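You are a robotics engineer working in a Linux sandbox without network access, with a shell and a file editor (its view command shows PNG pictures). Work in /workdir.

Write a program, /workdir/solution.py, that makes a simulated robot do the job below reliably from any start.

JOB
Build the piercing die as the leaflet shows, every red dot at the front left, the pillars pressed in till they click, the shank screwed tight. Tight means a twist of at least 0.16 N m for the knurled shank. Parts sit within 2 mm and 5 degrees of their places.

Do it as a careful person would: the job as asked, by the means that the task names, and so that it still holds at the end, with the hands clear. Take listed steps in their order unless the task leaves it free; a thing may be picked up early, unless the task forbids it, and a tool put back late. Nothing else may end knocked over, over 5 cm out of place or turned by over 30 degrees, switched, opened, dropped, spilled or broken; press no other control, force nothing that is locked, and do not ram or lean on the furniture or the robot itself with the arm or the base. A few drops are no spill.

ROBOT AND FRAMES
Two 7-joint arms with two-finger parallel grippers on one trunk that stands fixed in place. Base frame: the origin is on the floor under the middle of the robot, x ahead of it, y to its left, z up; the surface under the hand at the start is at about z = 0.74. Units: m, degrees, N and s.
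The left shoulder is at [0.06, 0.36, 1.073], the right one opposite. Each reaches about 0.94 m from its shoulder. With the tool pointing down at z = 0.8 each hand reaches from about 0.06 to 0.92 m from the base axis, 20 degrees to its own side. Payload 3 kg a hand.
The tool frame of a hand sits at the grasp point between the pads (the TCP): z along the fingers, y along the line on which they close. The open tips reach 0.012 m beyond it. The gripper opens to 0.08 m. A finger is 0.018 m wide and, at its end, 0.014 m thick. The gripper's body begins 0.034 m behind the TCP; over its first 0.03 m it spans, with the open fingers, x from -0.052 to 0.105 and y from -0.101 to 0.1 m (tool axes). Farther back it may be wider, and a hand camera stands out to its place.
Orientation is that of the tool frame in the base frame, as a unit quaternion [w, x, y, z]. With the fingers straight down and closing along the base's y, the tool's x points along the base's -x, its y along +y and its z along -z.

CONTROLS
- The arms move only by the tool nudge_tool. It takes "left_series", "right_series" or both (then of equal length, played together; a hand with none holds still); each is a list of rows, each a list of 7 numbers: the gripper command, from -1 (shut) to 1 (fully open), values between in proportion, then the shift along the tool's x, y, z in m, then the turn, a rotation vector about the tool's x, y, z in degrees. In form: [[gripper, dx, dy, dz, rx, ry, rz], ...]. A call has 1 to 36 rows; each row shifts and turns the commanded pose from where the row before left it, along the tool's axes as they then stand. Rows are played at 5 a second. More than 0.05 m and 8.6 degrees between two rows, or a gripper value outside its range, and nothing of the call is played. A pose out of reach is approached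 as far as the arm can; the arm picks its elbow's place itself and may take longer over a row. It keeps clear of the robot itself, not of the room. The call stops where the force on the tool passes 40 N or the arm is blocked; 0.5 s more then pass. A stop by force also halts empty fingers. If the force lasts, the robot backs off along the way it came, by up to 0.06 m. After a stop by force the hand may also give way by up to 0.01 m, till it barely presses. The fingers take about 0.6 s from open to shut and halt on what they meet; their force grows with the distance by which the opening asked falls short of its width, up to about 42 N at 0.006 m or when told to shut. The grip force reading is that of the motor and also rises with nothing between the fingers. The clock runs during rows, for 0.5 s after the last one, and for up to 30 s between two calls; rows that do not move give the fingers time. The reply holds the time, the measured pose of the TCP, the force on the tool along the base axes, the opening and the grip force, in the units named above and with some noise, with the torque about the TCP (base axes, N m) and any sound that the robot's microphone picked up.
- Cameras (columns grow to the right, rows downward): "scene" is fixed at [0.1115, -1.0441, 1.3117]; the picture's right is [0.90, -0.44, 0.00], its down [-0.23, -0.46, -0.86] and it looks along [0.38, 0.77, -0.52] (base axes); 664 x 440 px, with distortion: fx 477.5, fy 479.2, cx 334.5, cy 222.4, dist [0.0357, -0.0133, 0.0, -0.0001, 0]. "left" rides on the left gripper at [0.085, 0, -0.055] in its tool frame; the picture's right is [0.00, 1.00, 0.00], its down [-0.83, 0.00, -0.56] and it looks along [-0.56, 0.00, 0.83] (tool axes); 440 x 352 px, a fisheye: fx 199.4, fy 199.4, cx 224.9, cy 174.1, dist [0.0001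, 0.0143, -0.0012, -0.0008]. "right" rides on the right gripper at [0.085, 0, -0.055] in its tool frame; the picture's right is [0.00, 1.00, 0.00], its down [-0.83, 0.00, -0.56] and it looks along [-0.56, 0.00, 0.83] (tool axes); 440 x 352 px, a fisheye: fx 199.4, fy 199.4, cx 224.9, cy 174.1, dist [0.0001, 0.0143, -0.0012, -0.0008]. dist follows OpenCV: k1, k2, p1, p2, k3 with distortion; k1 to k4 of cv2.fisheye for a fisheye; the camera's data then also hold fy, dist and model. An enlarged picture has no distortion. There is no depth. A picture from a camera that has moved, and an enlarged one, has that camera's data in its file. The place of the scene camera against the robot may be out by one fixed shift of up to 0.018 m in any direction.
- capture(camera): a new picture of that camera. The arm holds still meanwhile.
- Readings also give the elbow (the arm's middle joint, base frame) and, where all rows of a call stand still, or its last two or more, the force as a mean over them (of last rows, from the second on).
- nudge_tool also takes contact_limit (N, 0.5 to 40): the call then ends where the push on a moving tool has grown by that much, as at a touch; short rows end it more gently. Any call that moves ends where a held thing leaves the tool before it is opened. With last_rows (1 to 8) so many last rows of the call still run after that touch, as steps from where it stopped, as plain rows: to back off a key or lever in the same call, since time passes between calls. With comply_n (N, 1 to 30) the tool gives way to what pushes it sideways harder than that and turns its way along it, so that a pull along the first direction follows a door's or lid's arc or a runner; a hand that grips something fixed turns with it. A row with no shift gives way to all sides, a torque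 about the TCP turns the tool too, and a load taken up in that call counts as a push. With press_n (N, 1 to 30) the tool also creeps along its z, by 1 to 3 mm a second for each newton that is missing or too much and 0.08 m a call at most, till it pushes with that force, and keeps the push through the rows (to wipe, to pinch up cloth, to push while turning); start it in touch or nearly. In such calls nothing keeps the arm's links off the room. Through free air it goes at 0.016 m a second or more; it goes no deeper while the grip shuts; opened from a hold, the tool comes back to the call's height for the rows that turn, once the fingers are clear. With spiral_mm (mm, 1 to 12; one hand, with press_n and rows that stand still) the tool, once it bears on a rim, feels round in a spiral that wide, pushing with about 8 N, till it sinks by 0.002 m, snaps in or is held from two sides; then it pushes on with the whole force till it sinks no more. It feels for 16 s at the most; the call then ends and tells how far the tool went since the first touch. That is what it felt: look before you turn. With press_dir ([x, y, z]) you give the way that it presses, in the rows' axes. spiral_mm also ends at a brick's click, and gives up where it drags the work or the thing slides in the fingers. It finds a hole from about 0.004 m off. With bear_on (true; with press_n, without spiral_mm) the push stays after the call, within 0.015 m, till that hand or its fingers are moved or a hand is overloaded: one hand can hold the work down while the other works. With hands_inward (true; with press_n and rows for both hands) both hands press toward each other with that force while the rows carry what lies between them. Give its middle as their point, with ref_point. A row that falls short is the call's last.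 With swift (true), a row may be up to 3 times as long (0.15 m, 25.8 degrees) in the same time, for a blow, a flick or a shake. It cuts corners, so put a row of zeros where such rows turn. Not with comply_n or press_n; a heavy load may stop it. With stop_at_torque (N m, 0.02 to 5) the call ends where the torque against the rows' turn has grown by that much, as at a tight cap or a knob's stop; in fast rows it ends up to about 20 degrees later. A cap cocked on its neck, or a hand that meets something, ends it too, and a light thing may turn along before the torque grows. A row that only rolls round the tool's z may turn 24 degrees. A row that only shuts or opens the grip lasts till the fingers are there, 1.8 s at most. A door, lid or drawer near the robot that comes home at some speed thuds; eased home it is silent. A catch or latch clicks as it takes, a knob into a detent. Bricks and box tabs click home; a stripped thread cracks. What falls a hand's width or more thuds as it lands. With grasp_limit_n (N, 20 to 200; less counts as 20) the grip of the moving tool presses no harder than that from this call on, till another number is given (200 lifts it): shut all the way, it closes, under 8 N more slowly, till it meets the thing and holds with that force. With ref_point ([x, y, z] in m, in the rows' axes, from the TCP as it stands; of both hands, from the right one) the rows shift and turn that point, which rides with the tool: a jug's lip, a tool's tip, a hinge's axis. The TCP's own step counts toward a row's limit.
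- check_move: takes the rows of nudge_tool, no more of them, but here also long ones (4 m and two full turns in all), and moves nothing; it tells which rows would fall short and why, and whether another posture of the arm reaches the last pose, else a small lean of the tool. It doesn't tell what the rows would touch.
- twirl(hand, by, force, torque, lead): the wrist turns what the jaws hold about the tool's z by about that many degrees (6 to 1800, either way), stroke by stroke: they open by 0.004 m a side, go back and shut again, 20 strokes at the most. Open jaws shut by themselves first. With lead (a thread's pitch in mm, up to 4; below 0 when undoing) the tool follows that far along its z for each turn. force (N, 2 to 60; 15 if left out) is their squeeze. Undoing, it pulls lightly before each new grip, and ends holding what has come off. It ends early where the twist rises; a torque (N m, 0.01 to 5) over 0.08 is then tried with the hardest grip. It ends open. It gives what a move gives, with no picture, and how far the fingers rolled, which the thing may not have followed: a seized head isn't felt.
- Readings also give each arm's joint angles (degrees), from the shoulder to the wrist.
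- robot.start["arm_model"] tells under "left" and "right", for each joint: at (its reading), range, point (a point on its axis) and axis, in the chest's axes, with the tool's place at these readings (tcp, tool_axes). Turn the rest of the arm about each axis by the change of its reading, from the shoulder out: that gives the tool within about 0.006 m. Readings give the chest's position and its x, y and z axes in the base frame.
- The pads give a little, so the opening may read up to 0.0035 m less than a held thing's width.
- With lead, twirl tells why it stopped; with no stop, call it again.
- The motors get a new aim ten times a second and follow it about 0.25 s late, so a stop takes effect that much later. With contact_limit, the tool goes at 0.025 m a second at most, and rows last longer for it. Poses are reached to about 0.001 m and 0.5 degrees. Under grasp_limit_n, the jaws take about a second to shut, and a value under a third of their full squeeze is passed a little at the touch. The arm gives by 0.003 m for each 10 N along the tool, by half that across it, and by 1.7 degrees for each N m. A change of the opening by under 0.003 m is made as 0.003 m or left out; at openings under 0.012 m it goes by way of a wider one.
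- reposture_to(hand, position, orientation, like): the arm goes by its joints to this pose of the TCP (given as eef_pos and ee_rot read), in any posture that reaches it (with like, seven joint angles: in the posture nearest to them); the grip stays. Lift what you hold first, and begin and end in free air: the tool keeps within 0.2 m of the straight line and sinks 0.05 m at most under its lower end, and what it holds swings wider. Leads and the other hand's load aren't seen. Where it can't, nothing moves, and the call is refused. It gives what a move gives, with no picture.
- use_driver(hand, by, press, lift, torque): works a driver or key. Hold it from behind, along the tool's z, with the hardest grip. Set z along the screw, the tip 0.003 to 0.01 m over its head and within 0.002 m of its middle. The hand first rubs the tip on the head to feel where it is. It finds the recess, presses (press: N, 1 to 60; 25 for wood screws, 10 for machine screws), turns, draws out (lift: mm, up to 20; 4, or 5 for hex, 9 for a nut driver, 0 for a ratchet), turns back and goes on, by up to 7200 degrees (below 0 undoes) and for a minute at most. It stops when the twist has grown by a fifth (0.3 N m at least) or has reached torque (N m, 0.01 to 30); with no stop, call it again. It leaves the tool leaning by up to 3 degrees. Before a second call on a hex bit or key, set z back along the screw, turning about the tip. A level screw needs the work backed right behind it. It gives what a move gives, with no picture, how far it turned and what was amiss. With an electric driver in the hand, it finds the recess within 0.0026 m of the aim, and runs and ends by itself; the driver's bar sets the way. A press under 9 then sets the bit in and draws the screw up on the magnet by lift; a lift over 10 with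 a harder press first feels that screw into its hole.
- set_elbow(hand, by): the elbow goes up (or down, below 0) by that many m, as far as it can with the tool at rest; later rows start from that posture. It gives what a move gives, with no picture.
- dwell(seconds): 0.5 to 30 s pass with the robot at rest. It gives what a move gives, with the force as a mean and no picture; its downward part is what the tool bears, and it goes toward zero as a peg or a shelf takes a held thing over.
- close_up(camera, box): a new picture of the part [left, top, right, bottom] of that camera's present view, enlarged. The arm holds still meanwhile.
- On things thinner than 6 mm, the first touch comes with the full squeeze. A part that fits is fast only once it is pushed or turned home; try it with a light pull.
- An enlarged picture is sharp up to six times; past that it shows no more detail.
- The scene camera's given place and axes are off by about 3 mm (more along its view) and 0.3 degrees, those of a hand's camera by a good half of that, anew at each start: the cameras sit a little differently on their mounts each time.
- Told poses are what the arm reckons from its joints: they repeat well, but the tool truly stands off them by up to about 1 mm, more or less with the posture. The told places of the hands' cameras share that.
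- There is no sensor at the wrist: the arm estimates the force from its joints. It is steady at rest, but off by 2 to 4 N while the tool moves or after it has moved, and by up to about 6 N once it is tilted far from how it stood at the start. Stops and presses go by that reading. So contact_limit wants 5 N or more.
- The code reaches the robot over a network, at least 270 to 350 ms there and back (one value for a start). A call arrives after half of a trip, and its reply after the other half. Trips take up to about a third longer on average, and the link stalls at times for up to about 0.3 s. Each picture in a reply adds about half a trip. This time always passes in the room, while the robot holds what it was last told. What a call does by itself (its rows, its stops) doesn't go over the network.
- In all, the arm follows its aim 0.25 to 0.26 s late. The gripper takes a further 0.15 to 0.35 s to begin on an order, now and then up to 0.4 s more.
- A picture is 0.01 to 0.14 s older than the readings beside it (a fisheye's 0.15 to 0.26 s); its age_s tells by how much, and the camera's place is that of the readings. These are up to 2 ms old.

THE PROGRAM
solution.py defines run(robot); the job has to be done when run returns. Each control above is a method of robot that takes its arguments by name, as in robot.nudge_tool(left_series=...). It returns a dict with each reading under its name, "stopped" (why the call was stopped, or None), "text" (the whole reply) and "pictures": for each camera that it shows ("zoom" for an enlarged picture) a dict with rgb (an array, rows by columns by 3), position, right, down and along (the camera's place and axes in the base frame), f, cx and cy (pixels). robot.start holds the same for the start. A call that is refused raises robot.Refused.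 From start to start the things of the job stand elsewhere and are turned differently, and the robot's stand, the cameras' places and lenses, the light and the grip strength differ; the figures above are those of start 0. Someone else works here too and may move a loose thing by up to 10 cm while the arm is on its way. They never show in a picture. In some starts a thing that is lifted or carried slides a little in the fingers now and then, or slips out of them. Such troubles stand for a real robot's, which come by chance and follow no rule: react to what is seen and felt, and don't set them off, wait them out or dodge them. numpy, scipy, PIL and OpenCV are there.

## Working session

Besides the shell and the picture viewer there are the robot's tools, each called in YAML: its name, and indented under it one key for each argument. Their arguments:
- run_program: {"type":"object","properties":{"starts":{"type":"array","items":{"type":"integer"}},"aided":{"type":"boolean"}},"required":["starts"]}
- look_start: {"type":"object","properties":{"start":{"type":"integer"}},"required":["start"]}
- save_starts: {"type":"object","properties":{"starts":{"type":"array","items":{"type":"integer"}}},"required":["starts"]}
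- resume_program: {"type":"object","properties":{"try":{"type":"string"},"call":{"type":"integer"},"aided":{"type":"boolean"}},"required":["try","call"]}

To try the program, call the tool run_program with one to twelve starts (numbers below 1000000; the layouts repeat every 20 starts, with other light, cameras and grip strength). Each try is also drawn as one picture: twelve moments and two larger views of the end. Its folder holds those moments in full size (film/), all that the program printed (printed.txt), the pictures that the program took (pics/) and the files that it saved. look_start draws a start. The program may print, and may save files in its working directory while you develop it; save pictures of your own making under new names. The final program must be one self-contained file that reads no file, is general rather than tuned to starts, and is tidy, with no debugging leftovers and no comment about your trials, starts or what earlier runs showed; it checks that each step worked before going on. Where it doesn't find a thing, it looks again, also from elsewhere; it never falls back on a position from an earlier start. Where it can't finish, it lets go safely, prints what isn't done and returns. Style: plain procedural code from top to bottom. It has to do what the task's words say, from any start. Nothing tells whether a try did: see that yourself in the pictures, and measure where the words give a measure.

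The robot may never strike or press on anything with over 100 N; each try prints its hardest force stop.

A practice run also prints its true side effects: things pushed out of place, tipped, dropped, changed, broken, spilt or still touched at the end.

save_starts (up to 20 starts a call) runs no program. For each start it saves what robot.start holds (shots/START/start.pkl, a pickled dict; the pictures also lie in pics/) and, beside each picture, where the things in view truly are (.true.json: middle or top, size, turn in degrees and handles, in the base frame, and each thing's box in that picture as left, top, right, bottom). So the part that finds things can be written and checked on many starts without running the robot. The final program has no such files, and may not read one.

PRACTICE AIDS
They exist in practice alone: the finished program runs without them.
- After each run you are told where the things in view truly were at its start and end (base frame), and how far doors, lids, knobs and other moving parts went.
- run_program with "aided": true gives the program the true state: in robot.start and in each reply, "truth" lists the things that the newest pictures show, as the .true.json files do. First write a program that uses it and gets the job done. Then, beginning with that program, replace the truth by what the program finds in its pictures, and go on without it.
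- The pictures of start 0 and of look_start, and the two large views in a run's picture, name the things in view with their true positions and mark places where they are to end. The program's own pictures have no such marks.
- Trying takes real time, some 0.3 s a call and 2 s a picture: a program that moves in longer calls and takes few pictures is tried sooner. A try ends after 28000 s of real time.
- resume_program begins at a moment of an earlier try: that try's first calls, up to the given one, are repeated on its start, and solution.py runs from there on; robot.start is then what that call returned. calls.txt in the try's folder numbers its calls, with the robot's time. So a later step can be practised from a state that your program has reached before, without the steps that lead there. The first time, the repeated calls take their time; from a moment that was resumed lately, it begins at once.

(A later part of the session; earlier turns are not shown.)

View /tmp/a.png

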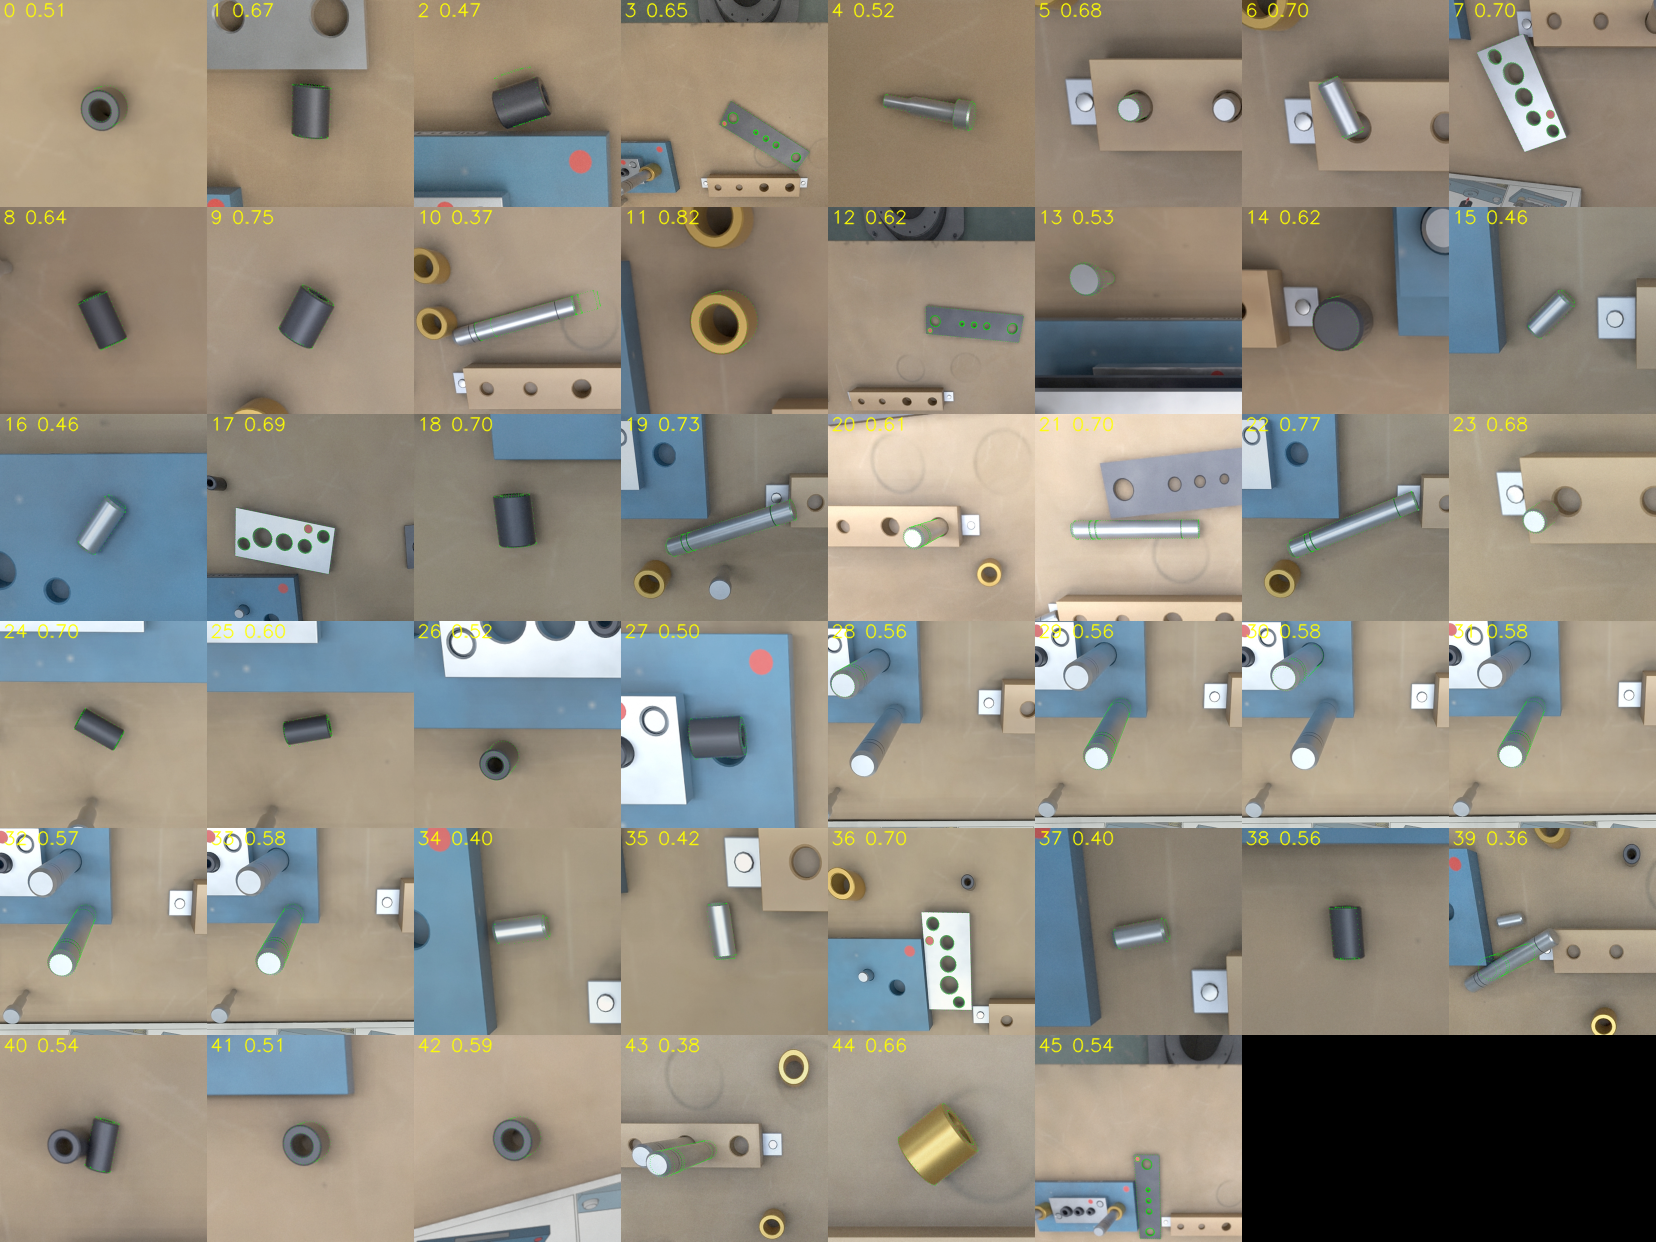

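```bash
cd /workdir/dev; ls -la; wc -l s*.py; cat build.sh
```

```text
total 392
drwxr-xr-x 2 agent agent  4096 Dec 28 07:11 .
drwxr-xr-x 9 agent agent  4096 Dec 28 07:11 ..
-rwxr-xr-x 1 agent agent   259 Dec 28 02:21 build.sh
-rw-r--r-- 1 agent agent   492 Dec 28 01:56 data.py
-rw-r--r-- 1 agent agent  4171 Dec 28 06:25 dbg.py
-rw-r--r-- 1 agent agent  1438 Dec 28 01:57 e1.py
-rw-r--r-- 1 agent agent  1592 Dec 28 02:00 e2.py
-rw-r--r-- 1 agent agent  1822 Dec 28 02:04 e3.py
-rw-r--r-- 1 agent agent  1048 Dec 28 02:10 e4.py
-rw-r--r-- 1 agent agent  2972 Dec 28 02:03 fit0.py
-rw-r--r-- 1 agent agent   351 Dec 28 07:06 fm.py
-rwxr-xr-x 1 agent agent   332 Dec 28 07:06 lg.sh
-rw-r--r-- 1 agent agent  3805 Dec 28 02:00 lib0.py
-rw-r--r-- 1 agent agent   892 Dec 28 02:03 m1.py
-rw-r--r-- 1 agent agent  2160 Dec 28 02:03 m2.py
-rw-r--r-- 1 agent agent  2075 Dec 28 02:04 m3.py
-rw-r--r-- 1 agent agent  2156 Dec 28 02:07 m4.py
-rw-r--r-- 1 agent agent   700 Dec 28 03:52 m5.py
-rw-r--r-- 1 agent agent   240 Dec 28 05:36 m_a.py
-rw-r--r-- 1 agent agent  1671 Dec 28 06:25 m_d.py
-rw-r--r-- 1 agent agent   230 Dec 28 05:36 m_r.py
-rw-r--r-- 1 agent agent   203 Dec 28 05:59 m_t.py
-rw-r--r-- 1 agent agent   594 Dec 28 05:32 mkres.py
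-rw-r--r-- 1 agent agent  1094 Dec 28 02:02 ortho.py
-rw-r--r-- 1 agent agent   959 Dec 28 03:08 prof.py
-rw-r--r-- 1 agent agent 99760 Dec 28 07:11 prog.py
-rw-r--r-- 1 agent agent  2414 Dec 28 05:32 s1.py
-rw-r--r-- 1 agent agent  8364 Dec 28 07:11 s2.py
-rw-r--r-- 1 agent agent  7374 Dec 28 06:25 s3.py
-rw-r--r-- 1 agent agent  2555 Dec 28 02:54 s3b.py
-rw-r--r-- 1 agent agent  7830 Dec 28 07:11 s4.py
-rw-r--r-- 1 agent agent 13525 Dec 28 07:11 s5.py
-rw-r--r-- 1 agent agent  5703 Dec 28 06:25 s6.py
-rw-r--r-- 1 agent agent  4467 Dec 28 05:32 s7.py
-rw-r--r-- 1 agent agent 12424 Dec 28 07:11 s7b.py
-rw-r--r-- 1 agent agent  8384 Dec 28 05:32 s8.py
-rw-r--r-- 1 agent agent 15684 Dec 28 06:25 s8b.py
-rw-r--r-- 1 agent agent  6865 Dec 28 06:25 s8c.py
-rw-r--r-- 1 agent agent  1022 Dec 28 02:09 show.py
-rw-r--r-- 1 agent agent  1227 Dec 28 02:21 t1.py
-rw-r--r-- 1 agent agent   668 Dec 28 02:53 t10.py
-rw-r--r-- 1 agent agent   513 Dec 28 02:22 t2.py
-rw-r--r-- 1 agent agent   700 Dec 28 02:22 t3.py
-rw-r--r-- 1 agent agent   959 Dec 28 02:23 t4.py
-rw-r--r-- 1 agent agent   241 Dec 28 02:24 t5.py
-rw-r--r-- 1 agent agent  1228 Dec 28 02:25 t6.py
-rw-r--r-- 1 agent agent   806 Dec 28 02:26 t7.py
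-rw-r--r-- 1 agent agent  1223 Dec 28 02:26 t8.py
-rw-r--r-- 1 agent agent  1144 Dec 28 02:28 t9.py
-rw-r--r-- 1 agent agent  2057 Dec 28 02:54 tl.py
-rw-r--r-- 1 agent agent  1536 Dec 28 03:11 tp.py
-rw-r--r-- 1 agent agent   969 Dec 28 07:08 ts.py
-rw-r--r-- 1 agent agent  1488 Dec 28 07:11 ts2.py
-rw-r--r-- 1 agent agent   888 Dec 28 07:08 tv.py
-rw-r--r-- 1 agent agent   212 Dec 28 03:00 v.py
   82 s1.py
  169 s2.py
  175 s3.py
   59 s3b.py
  152 s4.py
  260 s5.py
  121 s6.py
  101 s7.py
  214 s7b.py
  157 s8.py
  337 s8b.py
  160 s8c.py
   17 show.py
 2004 total
#!/bin/bash
# usage: build.sh [main-file]  -> dev/prog.py (importable) and /workdir/solution.py when a main is given
cd /workdir/dev
cat $(ls s[0-9]*.py | grep -v '^s9' | sort) dbg.py > prog.py
if [ -n "$1" ]; then cat prog.py "$@" > /workdir/solution.py; fi
```

```bash
cd /workdir/dev; cat s1*.py s2*.py s3*.py
```

```text
"""Build the piercing die: find the parts with the hand cameras, then fit them in the leaflet's order.

Lengths are in metres unless marked MM. A pose is a 4 x 4 matrix. A thing's own frame lies in the middle
of its underside with z up; a plate's x runs along it and its red dot is at -x, -y.
"""
import cv2
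import numpy as np
from numpy.linalg import inv, norm
from scipy.ndimage import maximum_filter1d
from scipy.spatial.transform import Rotation

MM = 0.001
TABLE = 0.74
UP = np.array([0.0, 0.0, 1.0])
SIDE = {"left": 1, "right": -1}
OTHER = {"left": "right", "right": "left"}

ROBOT = None
READ = {}      # the newest readings
ARM = {}       # for each hand: commanded pose, finger command, camera mount, held thing
THINGS = []    # everything that is known to stand on the bench
LOST = []      # things that are no longer where they were last seen


class Trouble(Exception):
    """A step did not work out."""


# ---------------------------------------------------------------- poses

def shift(x=0.0, y=0.0, z=0.0):
    pose = np.eye(4)
    pose[:3, 3] = x, y, z
    return pose


def turn(axis, degrees):
    c, s = np.cos(np.radians(degrees)), np.sin(np.radians(degrees))
    i, j = {"x": (1, 2), "y": (2, 0), "z": (0, 1)}[axis]
    pose = np.eye(4)
    pose[i, i], pose[i, j], pose[j, i], pose[j, j] = c, -s, s, c
    return pose


def twist(step):
    """The pose made of a shift step[:3] and a rotation vector step[3:] in radians."""
    pose = shift(*step[:3])
    pose[:3, :3] = cv2.Rodrigues(np.array(step[3:], float))[0]
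    return pose


def apply(pose, points):
    return np.asarray(points) @ pose[:3, :3].T + pose[:3, 3]


def rotation_between(a, b):
    """The rotation vector from pose a to pose b in the axes of a, in degrees."""
    return np.degrees(Rotation.from_matrix(a[:3, :3].T @ b[:3, :3]).as_rotvec())


def wrap(degrees):
    return (degrees + 180) % 360 - 180


def yaw_of(pose):
    """How far a pose is turned about the vertical, judged by its y axis."""
    return float(np.degrees(np.arctan2(-pose[0, 1], pose[1, 1])))


def tilt_of(pose):
    return float(np.degrees(np.arccos(np.clip(pose[2, 2], -1, 1))))


def tool_pose(position, yaw=0.0, pitch=0.0):
    """Fingers down and turned by yaw; a positive pitch raises the camera's side."""
    return shift(*position) @ turn("z", yaw) @ turn("y", 180 + pitch)


def lifted(pose, height):
    return shift(z=height) @ pose


# ---------------------------------------------------------------- shapes (given in mm)
# An edge point is a row of place and direction. A solid is a row of x, y, bottom, top, half length and
# half width; a half width of 0 makes it a cylinder.

def ring(radius, z, x=0.0, y=0.0):
    angle = np.linspace(0, 2 * np.pi, int(16 + 2 * radius), endpoint=False)
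    c, s = np.cos(angle), np.sin(angle)
    return np.c_[(x + radius * c) * MM, (y + radius * s) * MM, np.full(len(c), z * MM), -s, c, 0 * c]


def line(a, b, spacing=5.0):
    a, b = np.array(a, float), np.array(b, float)
    count = max(int(norm(b - a) / spacing), 2)
    share = (np.arange(count)[:, None] + 0.5) / count
    return np.c_[(a + share * (b - a)) * MM, np.tile((b - a) / norm(b - a), (count, 1))]


def outline(length, width, z, x=0.0):
    corners = [(x + i * length / 2, j * width / 2, z) for i, j in ((-1, -1), (1, -1), (1, 1), (-1, 1))]
    return np.vstack([line(corners[i - 1], corners[i]) for i in range(4)])


def turned_part(colour, steps, face, bore=0.0, girdles=()):
    """A round part, from its steps (radius, bottom, top), its top face's radius, its bore's and more rings on it."""
    radius, _, height = steps[-1]
    edges = [ring(face, height)] + ([ring(bore, height)] if bore else []) + [ring(*girdle) for girdle in girdles]
    return {"round": True, "colour": colour, "height": height * MM, "width": 2 * radius * MM,
            "radius": radius * MM, "edges": np.vstack(edges), "face": ring((face + bore) / 2, height)[:, :3],
            "solids": np.array([[0, 0, low, high, r, 0] for r, low, high in steps]) * MM}


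def plate_part(colour, length, width, height, holes, dot):
    """A plate, with its holes (x, y, radius at the top) and its red dot (x, y, radius)."""
    edges = [outline(length, width, height)] + [ring(r, height, x, y) for x, y, r in holes + [dot]]
    edges += [ring(r - 1, height - 1, x, y) for x, y, r in holes]
    return {"round": False, "colour": colour, "height": height * MM, "width": width * MM,
            "radius": length / 2 * MM, "edges": np.vstack(edges), "dot": np.array([*dot[:2], height]) * MM,
            "face": outline(length - 12, width - 12, height)[:, :3], "holes": holes + [dot], "bores": holes,
            "solids": np.array([[0, 0, 0, height, length / 2, width / 2]]) * MM}


def row_of_holes(*radii):
    return [(x, 0, radius) for x, radius in zip(ROW, radii)]


SIZES = ("small", "medium", "large")
ROW = (-24, 0, 25)
DOWEL_HOLES = [(-44, -15, 7.3), (46, 11, 7.3)]
PILLAR_HOLES = [(-76, 0, 10.3), (76, 0, 10.3)]

SHAPES = {
    "lower shoe": plate_part("blue", 220, 110, 24, DOWEL_HOLES + PILLAR_HOLES, (-96, -42, 6)),
    "die block": plate_part("steel", 112, 54, 16, DOWEL_HOLES + row_of_holes(8.3, 9.8, 11.3), (-26, -20, 4.8)),
    "stripper plate": plate_part("black", 188, 50, 8, PILLAR_HOLES + row_of_holes(4.8, 5.8, 6.8), (-86, -18, 4.8)),
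    "punch plate": plate_part("steel", 188, 50, 10, PILLAR_HOLES + row_of_holes(6.3, 7.3, 8.3), (-86, -18, 4.8)),
    "upper shoe": plate_part("blue", 192, 54, 22, PILLAR_HOLES, (-88, -20, 4.8)),
    "dowel": turned_part("steel", [(6, 0, 28)], 5, 0, [(6, 26.4), (5, 0)]),
    "pillar": turned_part("steel", [(9, 0, 130)], 7, 0, [(9, z) for z in (126.8, 110.8, 109.8, 104.7, 103.7, 18, 1)]),
    "collar": turned_part("brass", [(15, 0, 30)], 14.3, 10.3, [(15, 0.5), (10.3, 0)]),
    "spring": turned_part("yellow", [(15, 0, 32)], 15, 10),
    "shank": turned_part("black", [(5, 0, 12), (15.2, 12, 52)], 13),
    "rack": {"round": False, "colour": "wood", "height": 6 * MM, "radius": 122 * MM, "edges": outline(200, 44, 30),
             "holes": [(x, 0, 14) for x in (-111, 111)],
             "solids": np.array([[0, 0, 0, 30, 100, 22], [0, 0, 0, 6, 122, 12]]) * MM},
    "leaflet": {"round": False, "height": 315 * MM, "radius": 275 * MM,
                "solids": np.array([[85, 0, -20, 315, 85, 215]]) * MM},
}
for step, size in enumerate(SIZES):
    SHAPES[size + " button"] = turned_part("black", [(7 + 1.5 * step, 0, 26)], 6.2 + 1.5 * step, 3.9 + step,
                                           [(7 + 1.5 * step, 0.6), (3.9 + step, 0)])
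    SHAPES[size + " punch"] = turned_part("steel", [(3 + step, 0, 20), (5 + step, 20, 46), (8 + step, 46, 56)],
                                          7.2 + step, 0, [(3 + step, 0.4), (8 + step, 46.4), (8 + step, 54.7)])
SHAPES["spring"]["coils"] = np.vstack([ring(12.6, 2.4), ring(12.6, 29.6)])
SHAPES["upper shoe"]["edges"] = np.vstack([SHAPES["upper shoe"]["edges"], ring(19, 32), ring(6, 32)])
SHAPES["upper shoe"]["solids"] = np.vstack([SHAPES["upper shoe"]["solids"], np.array([0, 0, 22, 32, 19.5, 0]) * MM])
SHAPES["upper shoe"]["holes"] += [(0, 0, 22)]

TWICE = ("dowel", "pillar", "collar", "spring", "rack")
EITHER_END_UP = ("dowel", "button", "collar", "spring")
IN_RACK = {"dowel": 49 * MM, "pillar": 136 * MM, "shank": 70 * MM}    # how high their tops stand at first


def hand_solids(gap):
    """The gripper as boxes in its tool frame."""
    half = gap / 2 / MM
    boxes = [[0, side * (half + 7), -8, 12, 10, 7] for side in (-1, 1)]
    boxes += [[0, side * (half + 9.5), -16, -8, 11, 9.5] for side in (-1, 1)]
    boxes += [[0, side * (half + 13), -36, -16, 11, 13] for side in (-1, 1)]
    boxes += [[0, 0, -60, -34, 23, 101], [0, 0, -105, -60, 32, 103], [-41, 0, -100, -54, 11, 18],
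              [88, 0, -85, -48, 18, 14], [57, 0, -110, -72, 28, 6], [0, 0, -215, -105, 46, 0]]
    return np.array(boxes) * MM


def new_thing(kind, pose, state="loose"):
    return {"kind": kind, "pose": pose, "state": state, **SHAPES[kind]}


def standing(x, y, yaw=0.0, z=TABLE):
    return shift(x, y, z) @ turn("z", yaw)


def lying(kind, x, y, yaw, z=TABLE):
    """The pose of a round part that lies on its side with its middle over x, y and its top toward yaw."""
    solids, middle = SHAPES[kind]["solids"], SHAPES[kind]["height"] / 2
    _, _, shoulder, _, radius, _ = solids[-1]
    slope = (radius - solids[0, 4]) / shoulder if shoulder > middle else 0.0
    return (standing(x, y, yaw, z + radius - slope * (shoulder - middle))
            @ turn("y", 90 - np.degrees(slope)) @ shift(z=-middle))


def is_lying(thing):
    return thing["round"] and tilt_of(thing["pose"]) > 45


def is_level(thing):
    return tilt_of(thing["pose"]) < 0.5


def last_word(thing):
    return thing["kind"].split()[-1]


def middle_of(thing):
    return apply(thing["pose"], [0, 0, thing["height"] / 2])


def corners_of(thing):
    """The corners of the boxes round a thing's solids."""
    corners = [(x + i * a, y + j * (b or a), z) for x, y, low, high, a, b in thing["solids"]
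               for i in (-1, 1) for j in (-1, 1) for z in (low, high)]
    return apply(thing["pose"], corners)


def top_of(thing):
    return apply(thing["pose"], [0, 0, thing["height"]])


def distance_to(solids, points):
    """How far each point, given in the solids' frame, is outside of them."""
    nearest = np.full(len(points), 9.0)
    for x, y, low, high, a, b in solids:
        dx, dy = np.abs(points[:, 0] - x), np.abs(points[:, 1] - y)
        gaps = [dx - a, dy - b] if b else [np.hypot(dx, dy) - a]
        gaps = np.array(gaps + [np.maximum(low - points[:, 2], points[:, 2] - high)])
        nearest = np.minimum(nearest, norm(np.maximum(gaps, 0), axis=0) + np.minimum(gaps.max(0), 0))
    return nearest


def blocked(solids, eye, points, grow, trim):
    """Which points the solids, made wider and shorter by so much, hide from the eye; all in their frame."""
    rays = points - eye
    rays[np.abs(rays) < 1e-9] = 1e-9
    hidden = np.zeros(len(points), bool)
    for x, y, low, high, a, b in solids:
        spans = [(np.array([[low + trim], [high - trim]]) - eye[2]) / rays[:, 2]]
        if b:
            spans += [(middle + np.array([[-1], [1]]) * (half + grow) - eye[i]) / rays[:, i]
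                      for i, middle, half in ((0, x, a), (1, y, b))]
        else:
            away = eye[:2] - [x, y]
            square = (rays[:, :2] ** 2).sum(1)
            closest = -rays[:, :2] @ away / square
            room = closest ** 2 - (away @ away - (a + grow) ** 2) / square
            spans.append(closest + np.array([[-1], [1]]) * np.sqrt(np.maximum(room, 0)))
        spans = np.array(spans)
        hidden |= np.maximum(spans.min(1).max(0), 0) < np.minimum(spans.max(1).min(0), 1) - 1e-6
    return hidden


# ---------------------------------------------------------------- the arms

CAMERA = shift(0.085, 0, -0.055) @ turn("y", -34.2) @ turn("z", 90)    # a hand camera in its tool's frame

SHORT = "it fell short"


def note(reply):
    READ.update({key: value for key, value in reply.items() if key != "pictures"})
    return reply


def measured(hand):
    w, x, y, z = READ[hand + "_ee_rot"]
    pose = shift(*(ARM[hand]["bias"] + READ[hand + "_eef_pos"]))
    pose[:3, :3] = Rotation.from_quat([x, y, z, w]).as_matrix()
    return pose


def joints_of(hand):
    return np.array(READ[hand + "_joint angles"], float)


def force_on(hand):
    return np.array(READ[hand + "_force"], float)


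def set_up(robot):
    global ROBOT
    ROBOT = robot
    note(robot.start)
    THINGS.clear()
    LOST.clear()
    for hand in SIDE:
        model = robot.start["arm_model"][hand]
        chest = shift(*READ["chest position"])
        chest[:3, :3] = np.array(READ["chest axes"]).T
        tool = shift(*model["tcp"])
        tool[:3, :3] = Rotation.from_matrix(np.array(model["tool_axes"]).T).as_matrix()
        axes = np.array(model["axis"]) @ chest[:3, :3].T
        lens = robot.start["pictures"][hand]
        aim = camera_pose(lens) @ inv(CAMERA)
        ARM[hand] = {"aim": aim, "bias": aim[:3, 3] - READ[hand + "_eef_pos"], "gap": READ[hand + "_width"],
                     "held": None, "heard": "", "mount": np.eye(4), "lens": lens,
                     "at": np.array(model["at"]), "range": np.array(model["range"]), "tool": chest @ tool,
                     "points": apply(chest, model["point"]),
                     "axes": axes / norm(axes, axis=1, keepdims=True)}


def between(a, b, share):
    pose = a @ twist(np.r_[0, 0, 0, np.radians(rotation_between(a, b)) * share])
    pose[:3, 3] = a[:3, 3] + share * (b[:3, 3] - a[:3, 3])
    return pose


def rows_along(start, poses, gap, step=0.04, spin=8.0):
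    """The rows that lead from start through the poses."""
    rows = []
    for goal in poses:
        count = int(np.ceil(max(norm(goal[:3, 3] - start[:3, 3]) / step,
                                norm(rotation_between(start, goal)) / spin, 1)))
        before = start
        for i in range(count):
            pose = between(start, goal, (i + 1) / count)
            rows.append([float(np.clip(gap / 0.04 - 1, -1, 1))] + apply(inv(before), pose[:3, 3]).tolist()
                        + rotation_between(before, pose).tolist())
            before = pose
        start = goal
    return rows


def take_in(hand, reply, trust):
    """Bring what is known of the hand and its load up to date, with this trust in the measured pose."""
    arm = ARM[hand]
    note(reply)
    arm["heard"] += str(reply.get("heard", "")) + " "
    arm["aim"] = between(arm["aim"], measured(hand), 1 if reply["stopped"] else trust)
    thing = arm["held"]
    if thing:
        thing["pose"] = measured(hand) @ arm["grip"]
        if "left the tool" in (reply["stopped"] or "") or READ[hand + "_width"] < arm["width"] - 4 * MM:
            arm["held"] = None
            lose(thing)
            raise Trouble(f"the {thing['kind']} slipped out of the {hand} hand")
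    return reply["stopped"]


def move(hand, *poses, step=0.04, rest=2, trust=0.3, **options):
    """Lead the tool through the poses. Returns why it was stopped, or None."""
    arm = ARM[hand]
    rows = rows_along(arm["aim"], poses, arm["gap"], step)
    rows += [rows[0][:1] + [0.0] * 6] * rest
    trust = 1 if "press_n" in options else min(trust * (1 + norm(np.array(rows)[:, 1:4], axis=1).sum() / 0.1), 1)
    while rows:
        played, rows = rows[:36], rows[36:]
        reply = ROBOT.nudge_tool(**{hand + "_series": played}, **options)
        DEBUG_reply(hand, reply, poses[-1], options)  # DEBUG
        for row in played:
            arm["aim"] = arm["aim"] @ twist(np.r_[row[1:4], np.radians(row[4:])])
        aim = arm["aim"]
        if take_in(hand, reply, 0 if rows else trust):
            return reply["stopped"]
        if "press_n" not in options and (norm(measured(hand)[:3, 3] - aim[:3, 3]) > 10 * MM
                                         or norm(rotation_between(measured(hand), aim)) > 4):
            arm["aim"] = measured(hand)
            print("  short:", DEBUG_short(reply)[-300:])  # DEBUG
            return SHORT
    return None


def set_gap(hand, gap, **options):
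    ARM[hand]["gap"] = min(gap, 0.08)
    return move(hand, ARM[hand]["aim"], trust=0, **options)


# ---------------------------------------------------------------- the cameras

def camera_pose(picture):
    pose = shift(*picture["position"])
    pose[:3, :3] = Rotation.from_matrix(np.c_[picture["right"], picture["down"], picture["along"]]).as_matrix()
    return pose


def fisheye_pixels(lens, slopes):
    """Where directions, given as right and down over along, show in the plain picture."""
    radius = norm(slopes, axis=1, keepdims=True) + 1e-9
    angle = np.arctan(radius)
    angle = angle * (1 + sum(k * angle ** (2 * i + 2) for i, k in enumerate(lens["dist"])))
    return slopes / radius * angle * lens["f"] + [lens["cx"], lens["cy"]]


def box_for(lens, middle, half):
    """The box whose enlargement shows a square of directions."""
    height, width = lens["rgb"].shape[:2]
    centre = fisheye_pixels(lens, middle[None])[0]
    low = fisheye_pixels(lens, middle - np.diag([half, half])).diagonal().copy()
    high = fisheye_pixels(lens, middle + np.diag([half, half])).diagonal().copy()
    for _ in range(8):
        corners = np.array([[x, y] for x in (low[0], high[0]) for y in (low[1], high[1])])
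        angles = (corners - [lens["cx"], lens["cy"]]) / lens["f"]
        radius = norm(angles, axis=1, keepdims=True) + 1e-9
        slopes = angles / radius * np.tan(np.minimum(radius, 1.25))
        low = centre + (low - centre) * np.clip(half / np.maximum(middle - slopes.min(0), 1e-3), 0.7, 1.3) ** 0.7
        high = centre + (high - centre) * np.clip(half / np.maximum(slopes.max(0) - middle, 1e-3), 0.7, 1.3) ** 0.7
    low = np.clip(low, 0, [width - 12, height - 12])
    high = np.clip(high, low + 12, [width, height])
    return [round(float(v), 1) for v in (*low, *high)]


def photo(hand, points):
    """An enlarged picture from the hand's camera that just shows these points."""
    arm = ARM[hand]
    seen = apply(inv(measured(hand) @ CAMERA), points)
    slopes = np.clip(seen[:, :2] / np.maximum(seen[:, 2:], 0.02), [-1.5, -1.25], [1.5, 0.9])
    half = max(np.ptp(slopes, axis=0).max() / 2, 0.15)
    box = box_for(arm["lens"], (slopes.min(0) + slopes.max(0)) / 2, half)
    zoom = ROBOT.close_up(camera=hand, box=box)["pictures"]["zoom"]
    told = camera_pose(zoom)
    picture = {"rgb": np.asarray(zoom["rgb"]), "f": zoom["f"], "centre": np.array([zoom["cx"], zoom["cy"]]) - 0.5,
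               "told": told, "pose": told @ arm["mount"], "tool": told @ inv(CAMERA),
               "hand": hand, "width": READ[hand + "_width"]}
    arm["bias"] = arm["bias"] + 0.15 * (picture["tool"] - measured(hand))[:3, 3]
    DEBUG_keep(picture)  # DEBUG
    return picture


def project(picture, points):
    seen = apply(inv(picture["pose"]), points)
    return picture["f"] * seen[..., :2] / np.maximum(seen[..., 2:], 1e-3) + picture["centre"]


def around(middle, reach):
    return np.asarray(middle) + reach * np.array([[1, 0, 0], [-1, 0, 0], [0, 1, 0], [0, -1, 0]])


# ---------------------------------------------------------------- reach

def forward(hand, joints):
    """The tool's pose, and a point on each joint's axis with that axis, for these joint angles."""
    arm = ARM[hand]
    rotation, offset = np.eye(3), np.zeros(3)
    points, axes = [], []
    for point, axis, angle in zip(arm["points"], arm["axes"], np.radians(joints - arm["at"])):
        points.append(rotation @ point + offset)
        axes.append(rotation @ axis)
        rotation = rotation @ cv2.Rodrigues(axis * angle)[0]
        offset = points[-1] - rotation @ point
    pose = shift(*offset)
    pose[:3, :3] = rotation
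    return pose @ arm["tool"], np.array(points), np.array(axes)


def heading(hand, pose):
    away = pose[:3, 3] - ARM[hand]["points"][0]
    return float(np.degrees(np.arctan2(away[1], away[0])))


def unwound_yaw(hand, pose):
    """The pose's yaw, on that full turn which the wrist can take."""
    middle = heading(hand, pose) - 45 * SIDE[hand]
    return middle + wrap(yaw_of(pose) - middle)


def posture(hand, pose):
    """Elbow-up joint angles that reach the pose, or None."""
    arm = ARM[hand]
    swing = -SIDE[hand] * heading(hand, pose)
    rest = np.array([swing, 15, 0, 110, 0, 55, swing + SIDE[hand] * unwound_yaw(hand, pose)])
    joints = rest.copy()
    for i in range(30):
        tool, points, axes = forward(hand, joints)
        miss = np.r_[pose[:3, 3] - tool[:3, 3], 0.3 * cv2.Rodrigues(pose[:3, :3] @ tool[:3, :3].T)[0].ravel()]
        if i > 3 and norm(miss) < 0.5 * MM:
            return joints
        jacobian = np.r_[np.cross(axes, tool[:3, 3] - points).T, 0.3 * axes.T]
        solver = jacobian.T @ inv(jacobian @ jacobian.T + 1e-4 * np.eye(6))
        pull = np.radians(rest - joints) * [0, 0, 0.3, 0, 0, 0, 0] * (i < 4)
        step = np.degrees(solver @ (miss - jacobian @ pull) + pull)
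        joints = np.clip(joints + step / max(1, np.abs(step).max() / 25), *arm["range"].T)
    return None


def strain(hand, pose):
    """0 for a pose in easy reach, up to 1 near a limit of the arm, more for one that it should not take."""
    wrist = pose[:3, 3] - 0.207 * pose[:3, 2] - ARM[hand]["points"][0]
    along = wrist @ pose[:3, 2]
    stretch = np.hypot(along, norm(wrist - along * pose[:3, 2]) - 0.088)
    joints = posture(hand, pose) if stretch < 0.713 else None
    if joints is None:
        return 9.0
    room = np.minimum(joints - ARM[hand]["range"][:, 0], ARM[hand]["range"][:, 1] - joints)
    return float(max(0, (stretch - 0.66) / 0.053, (25 - room.min()) / 20))
```

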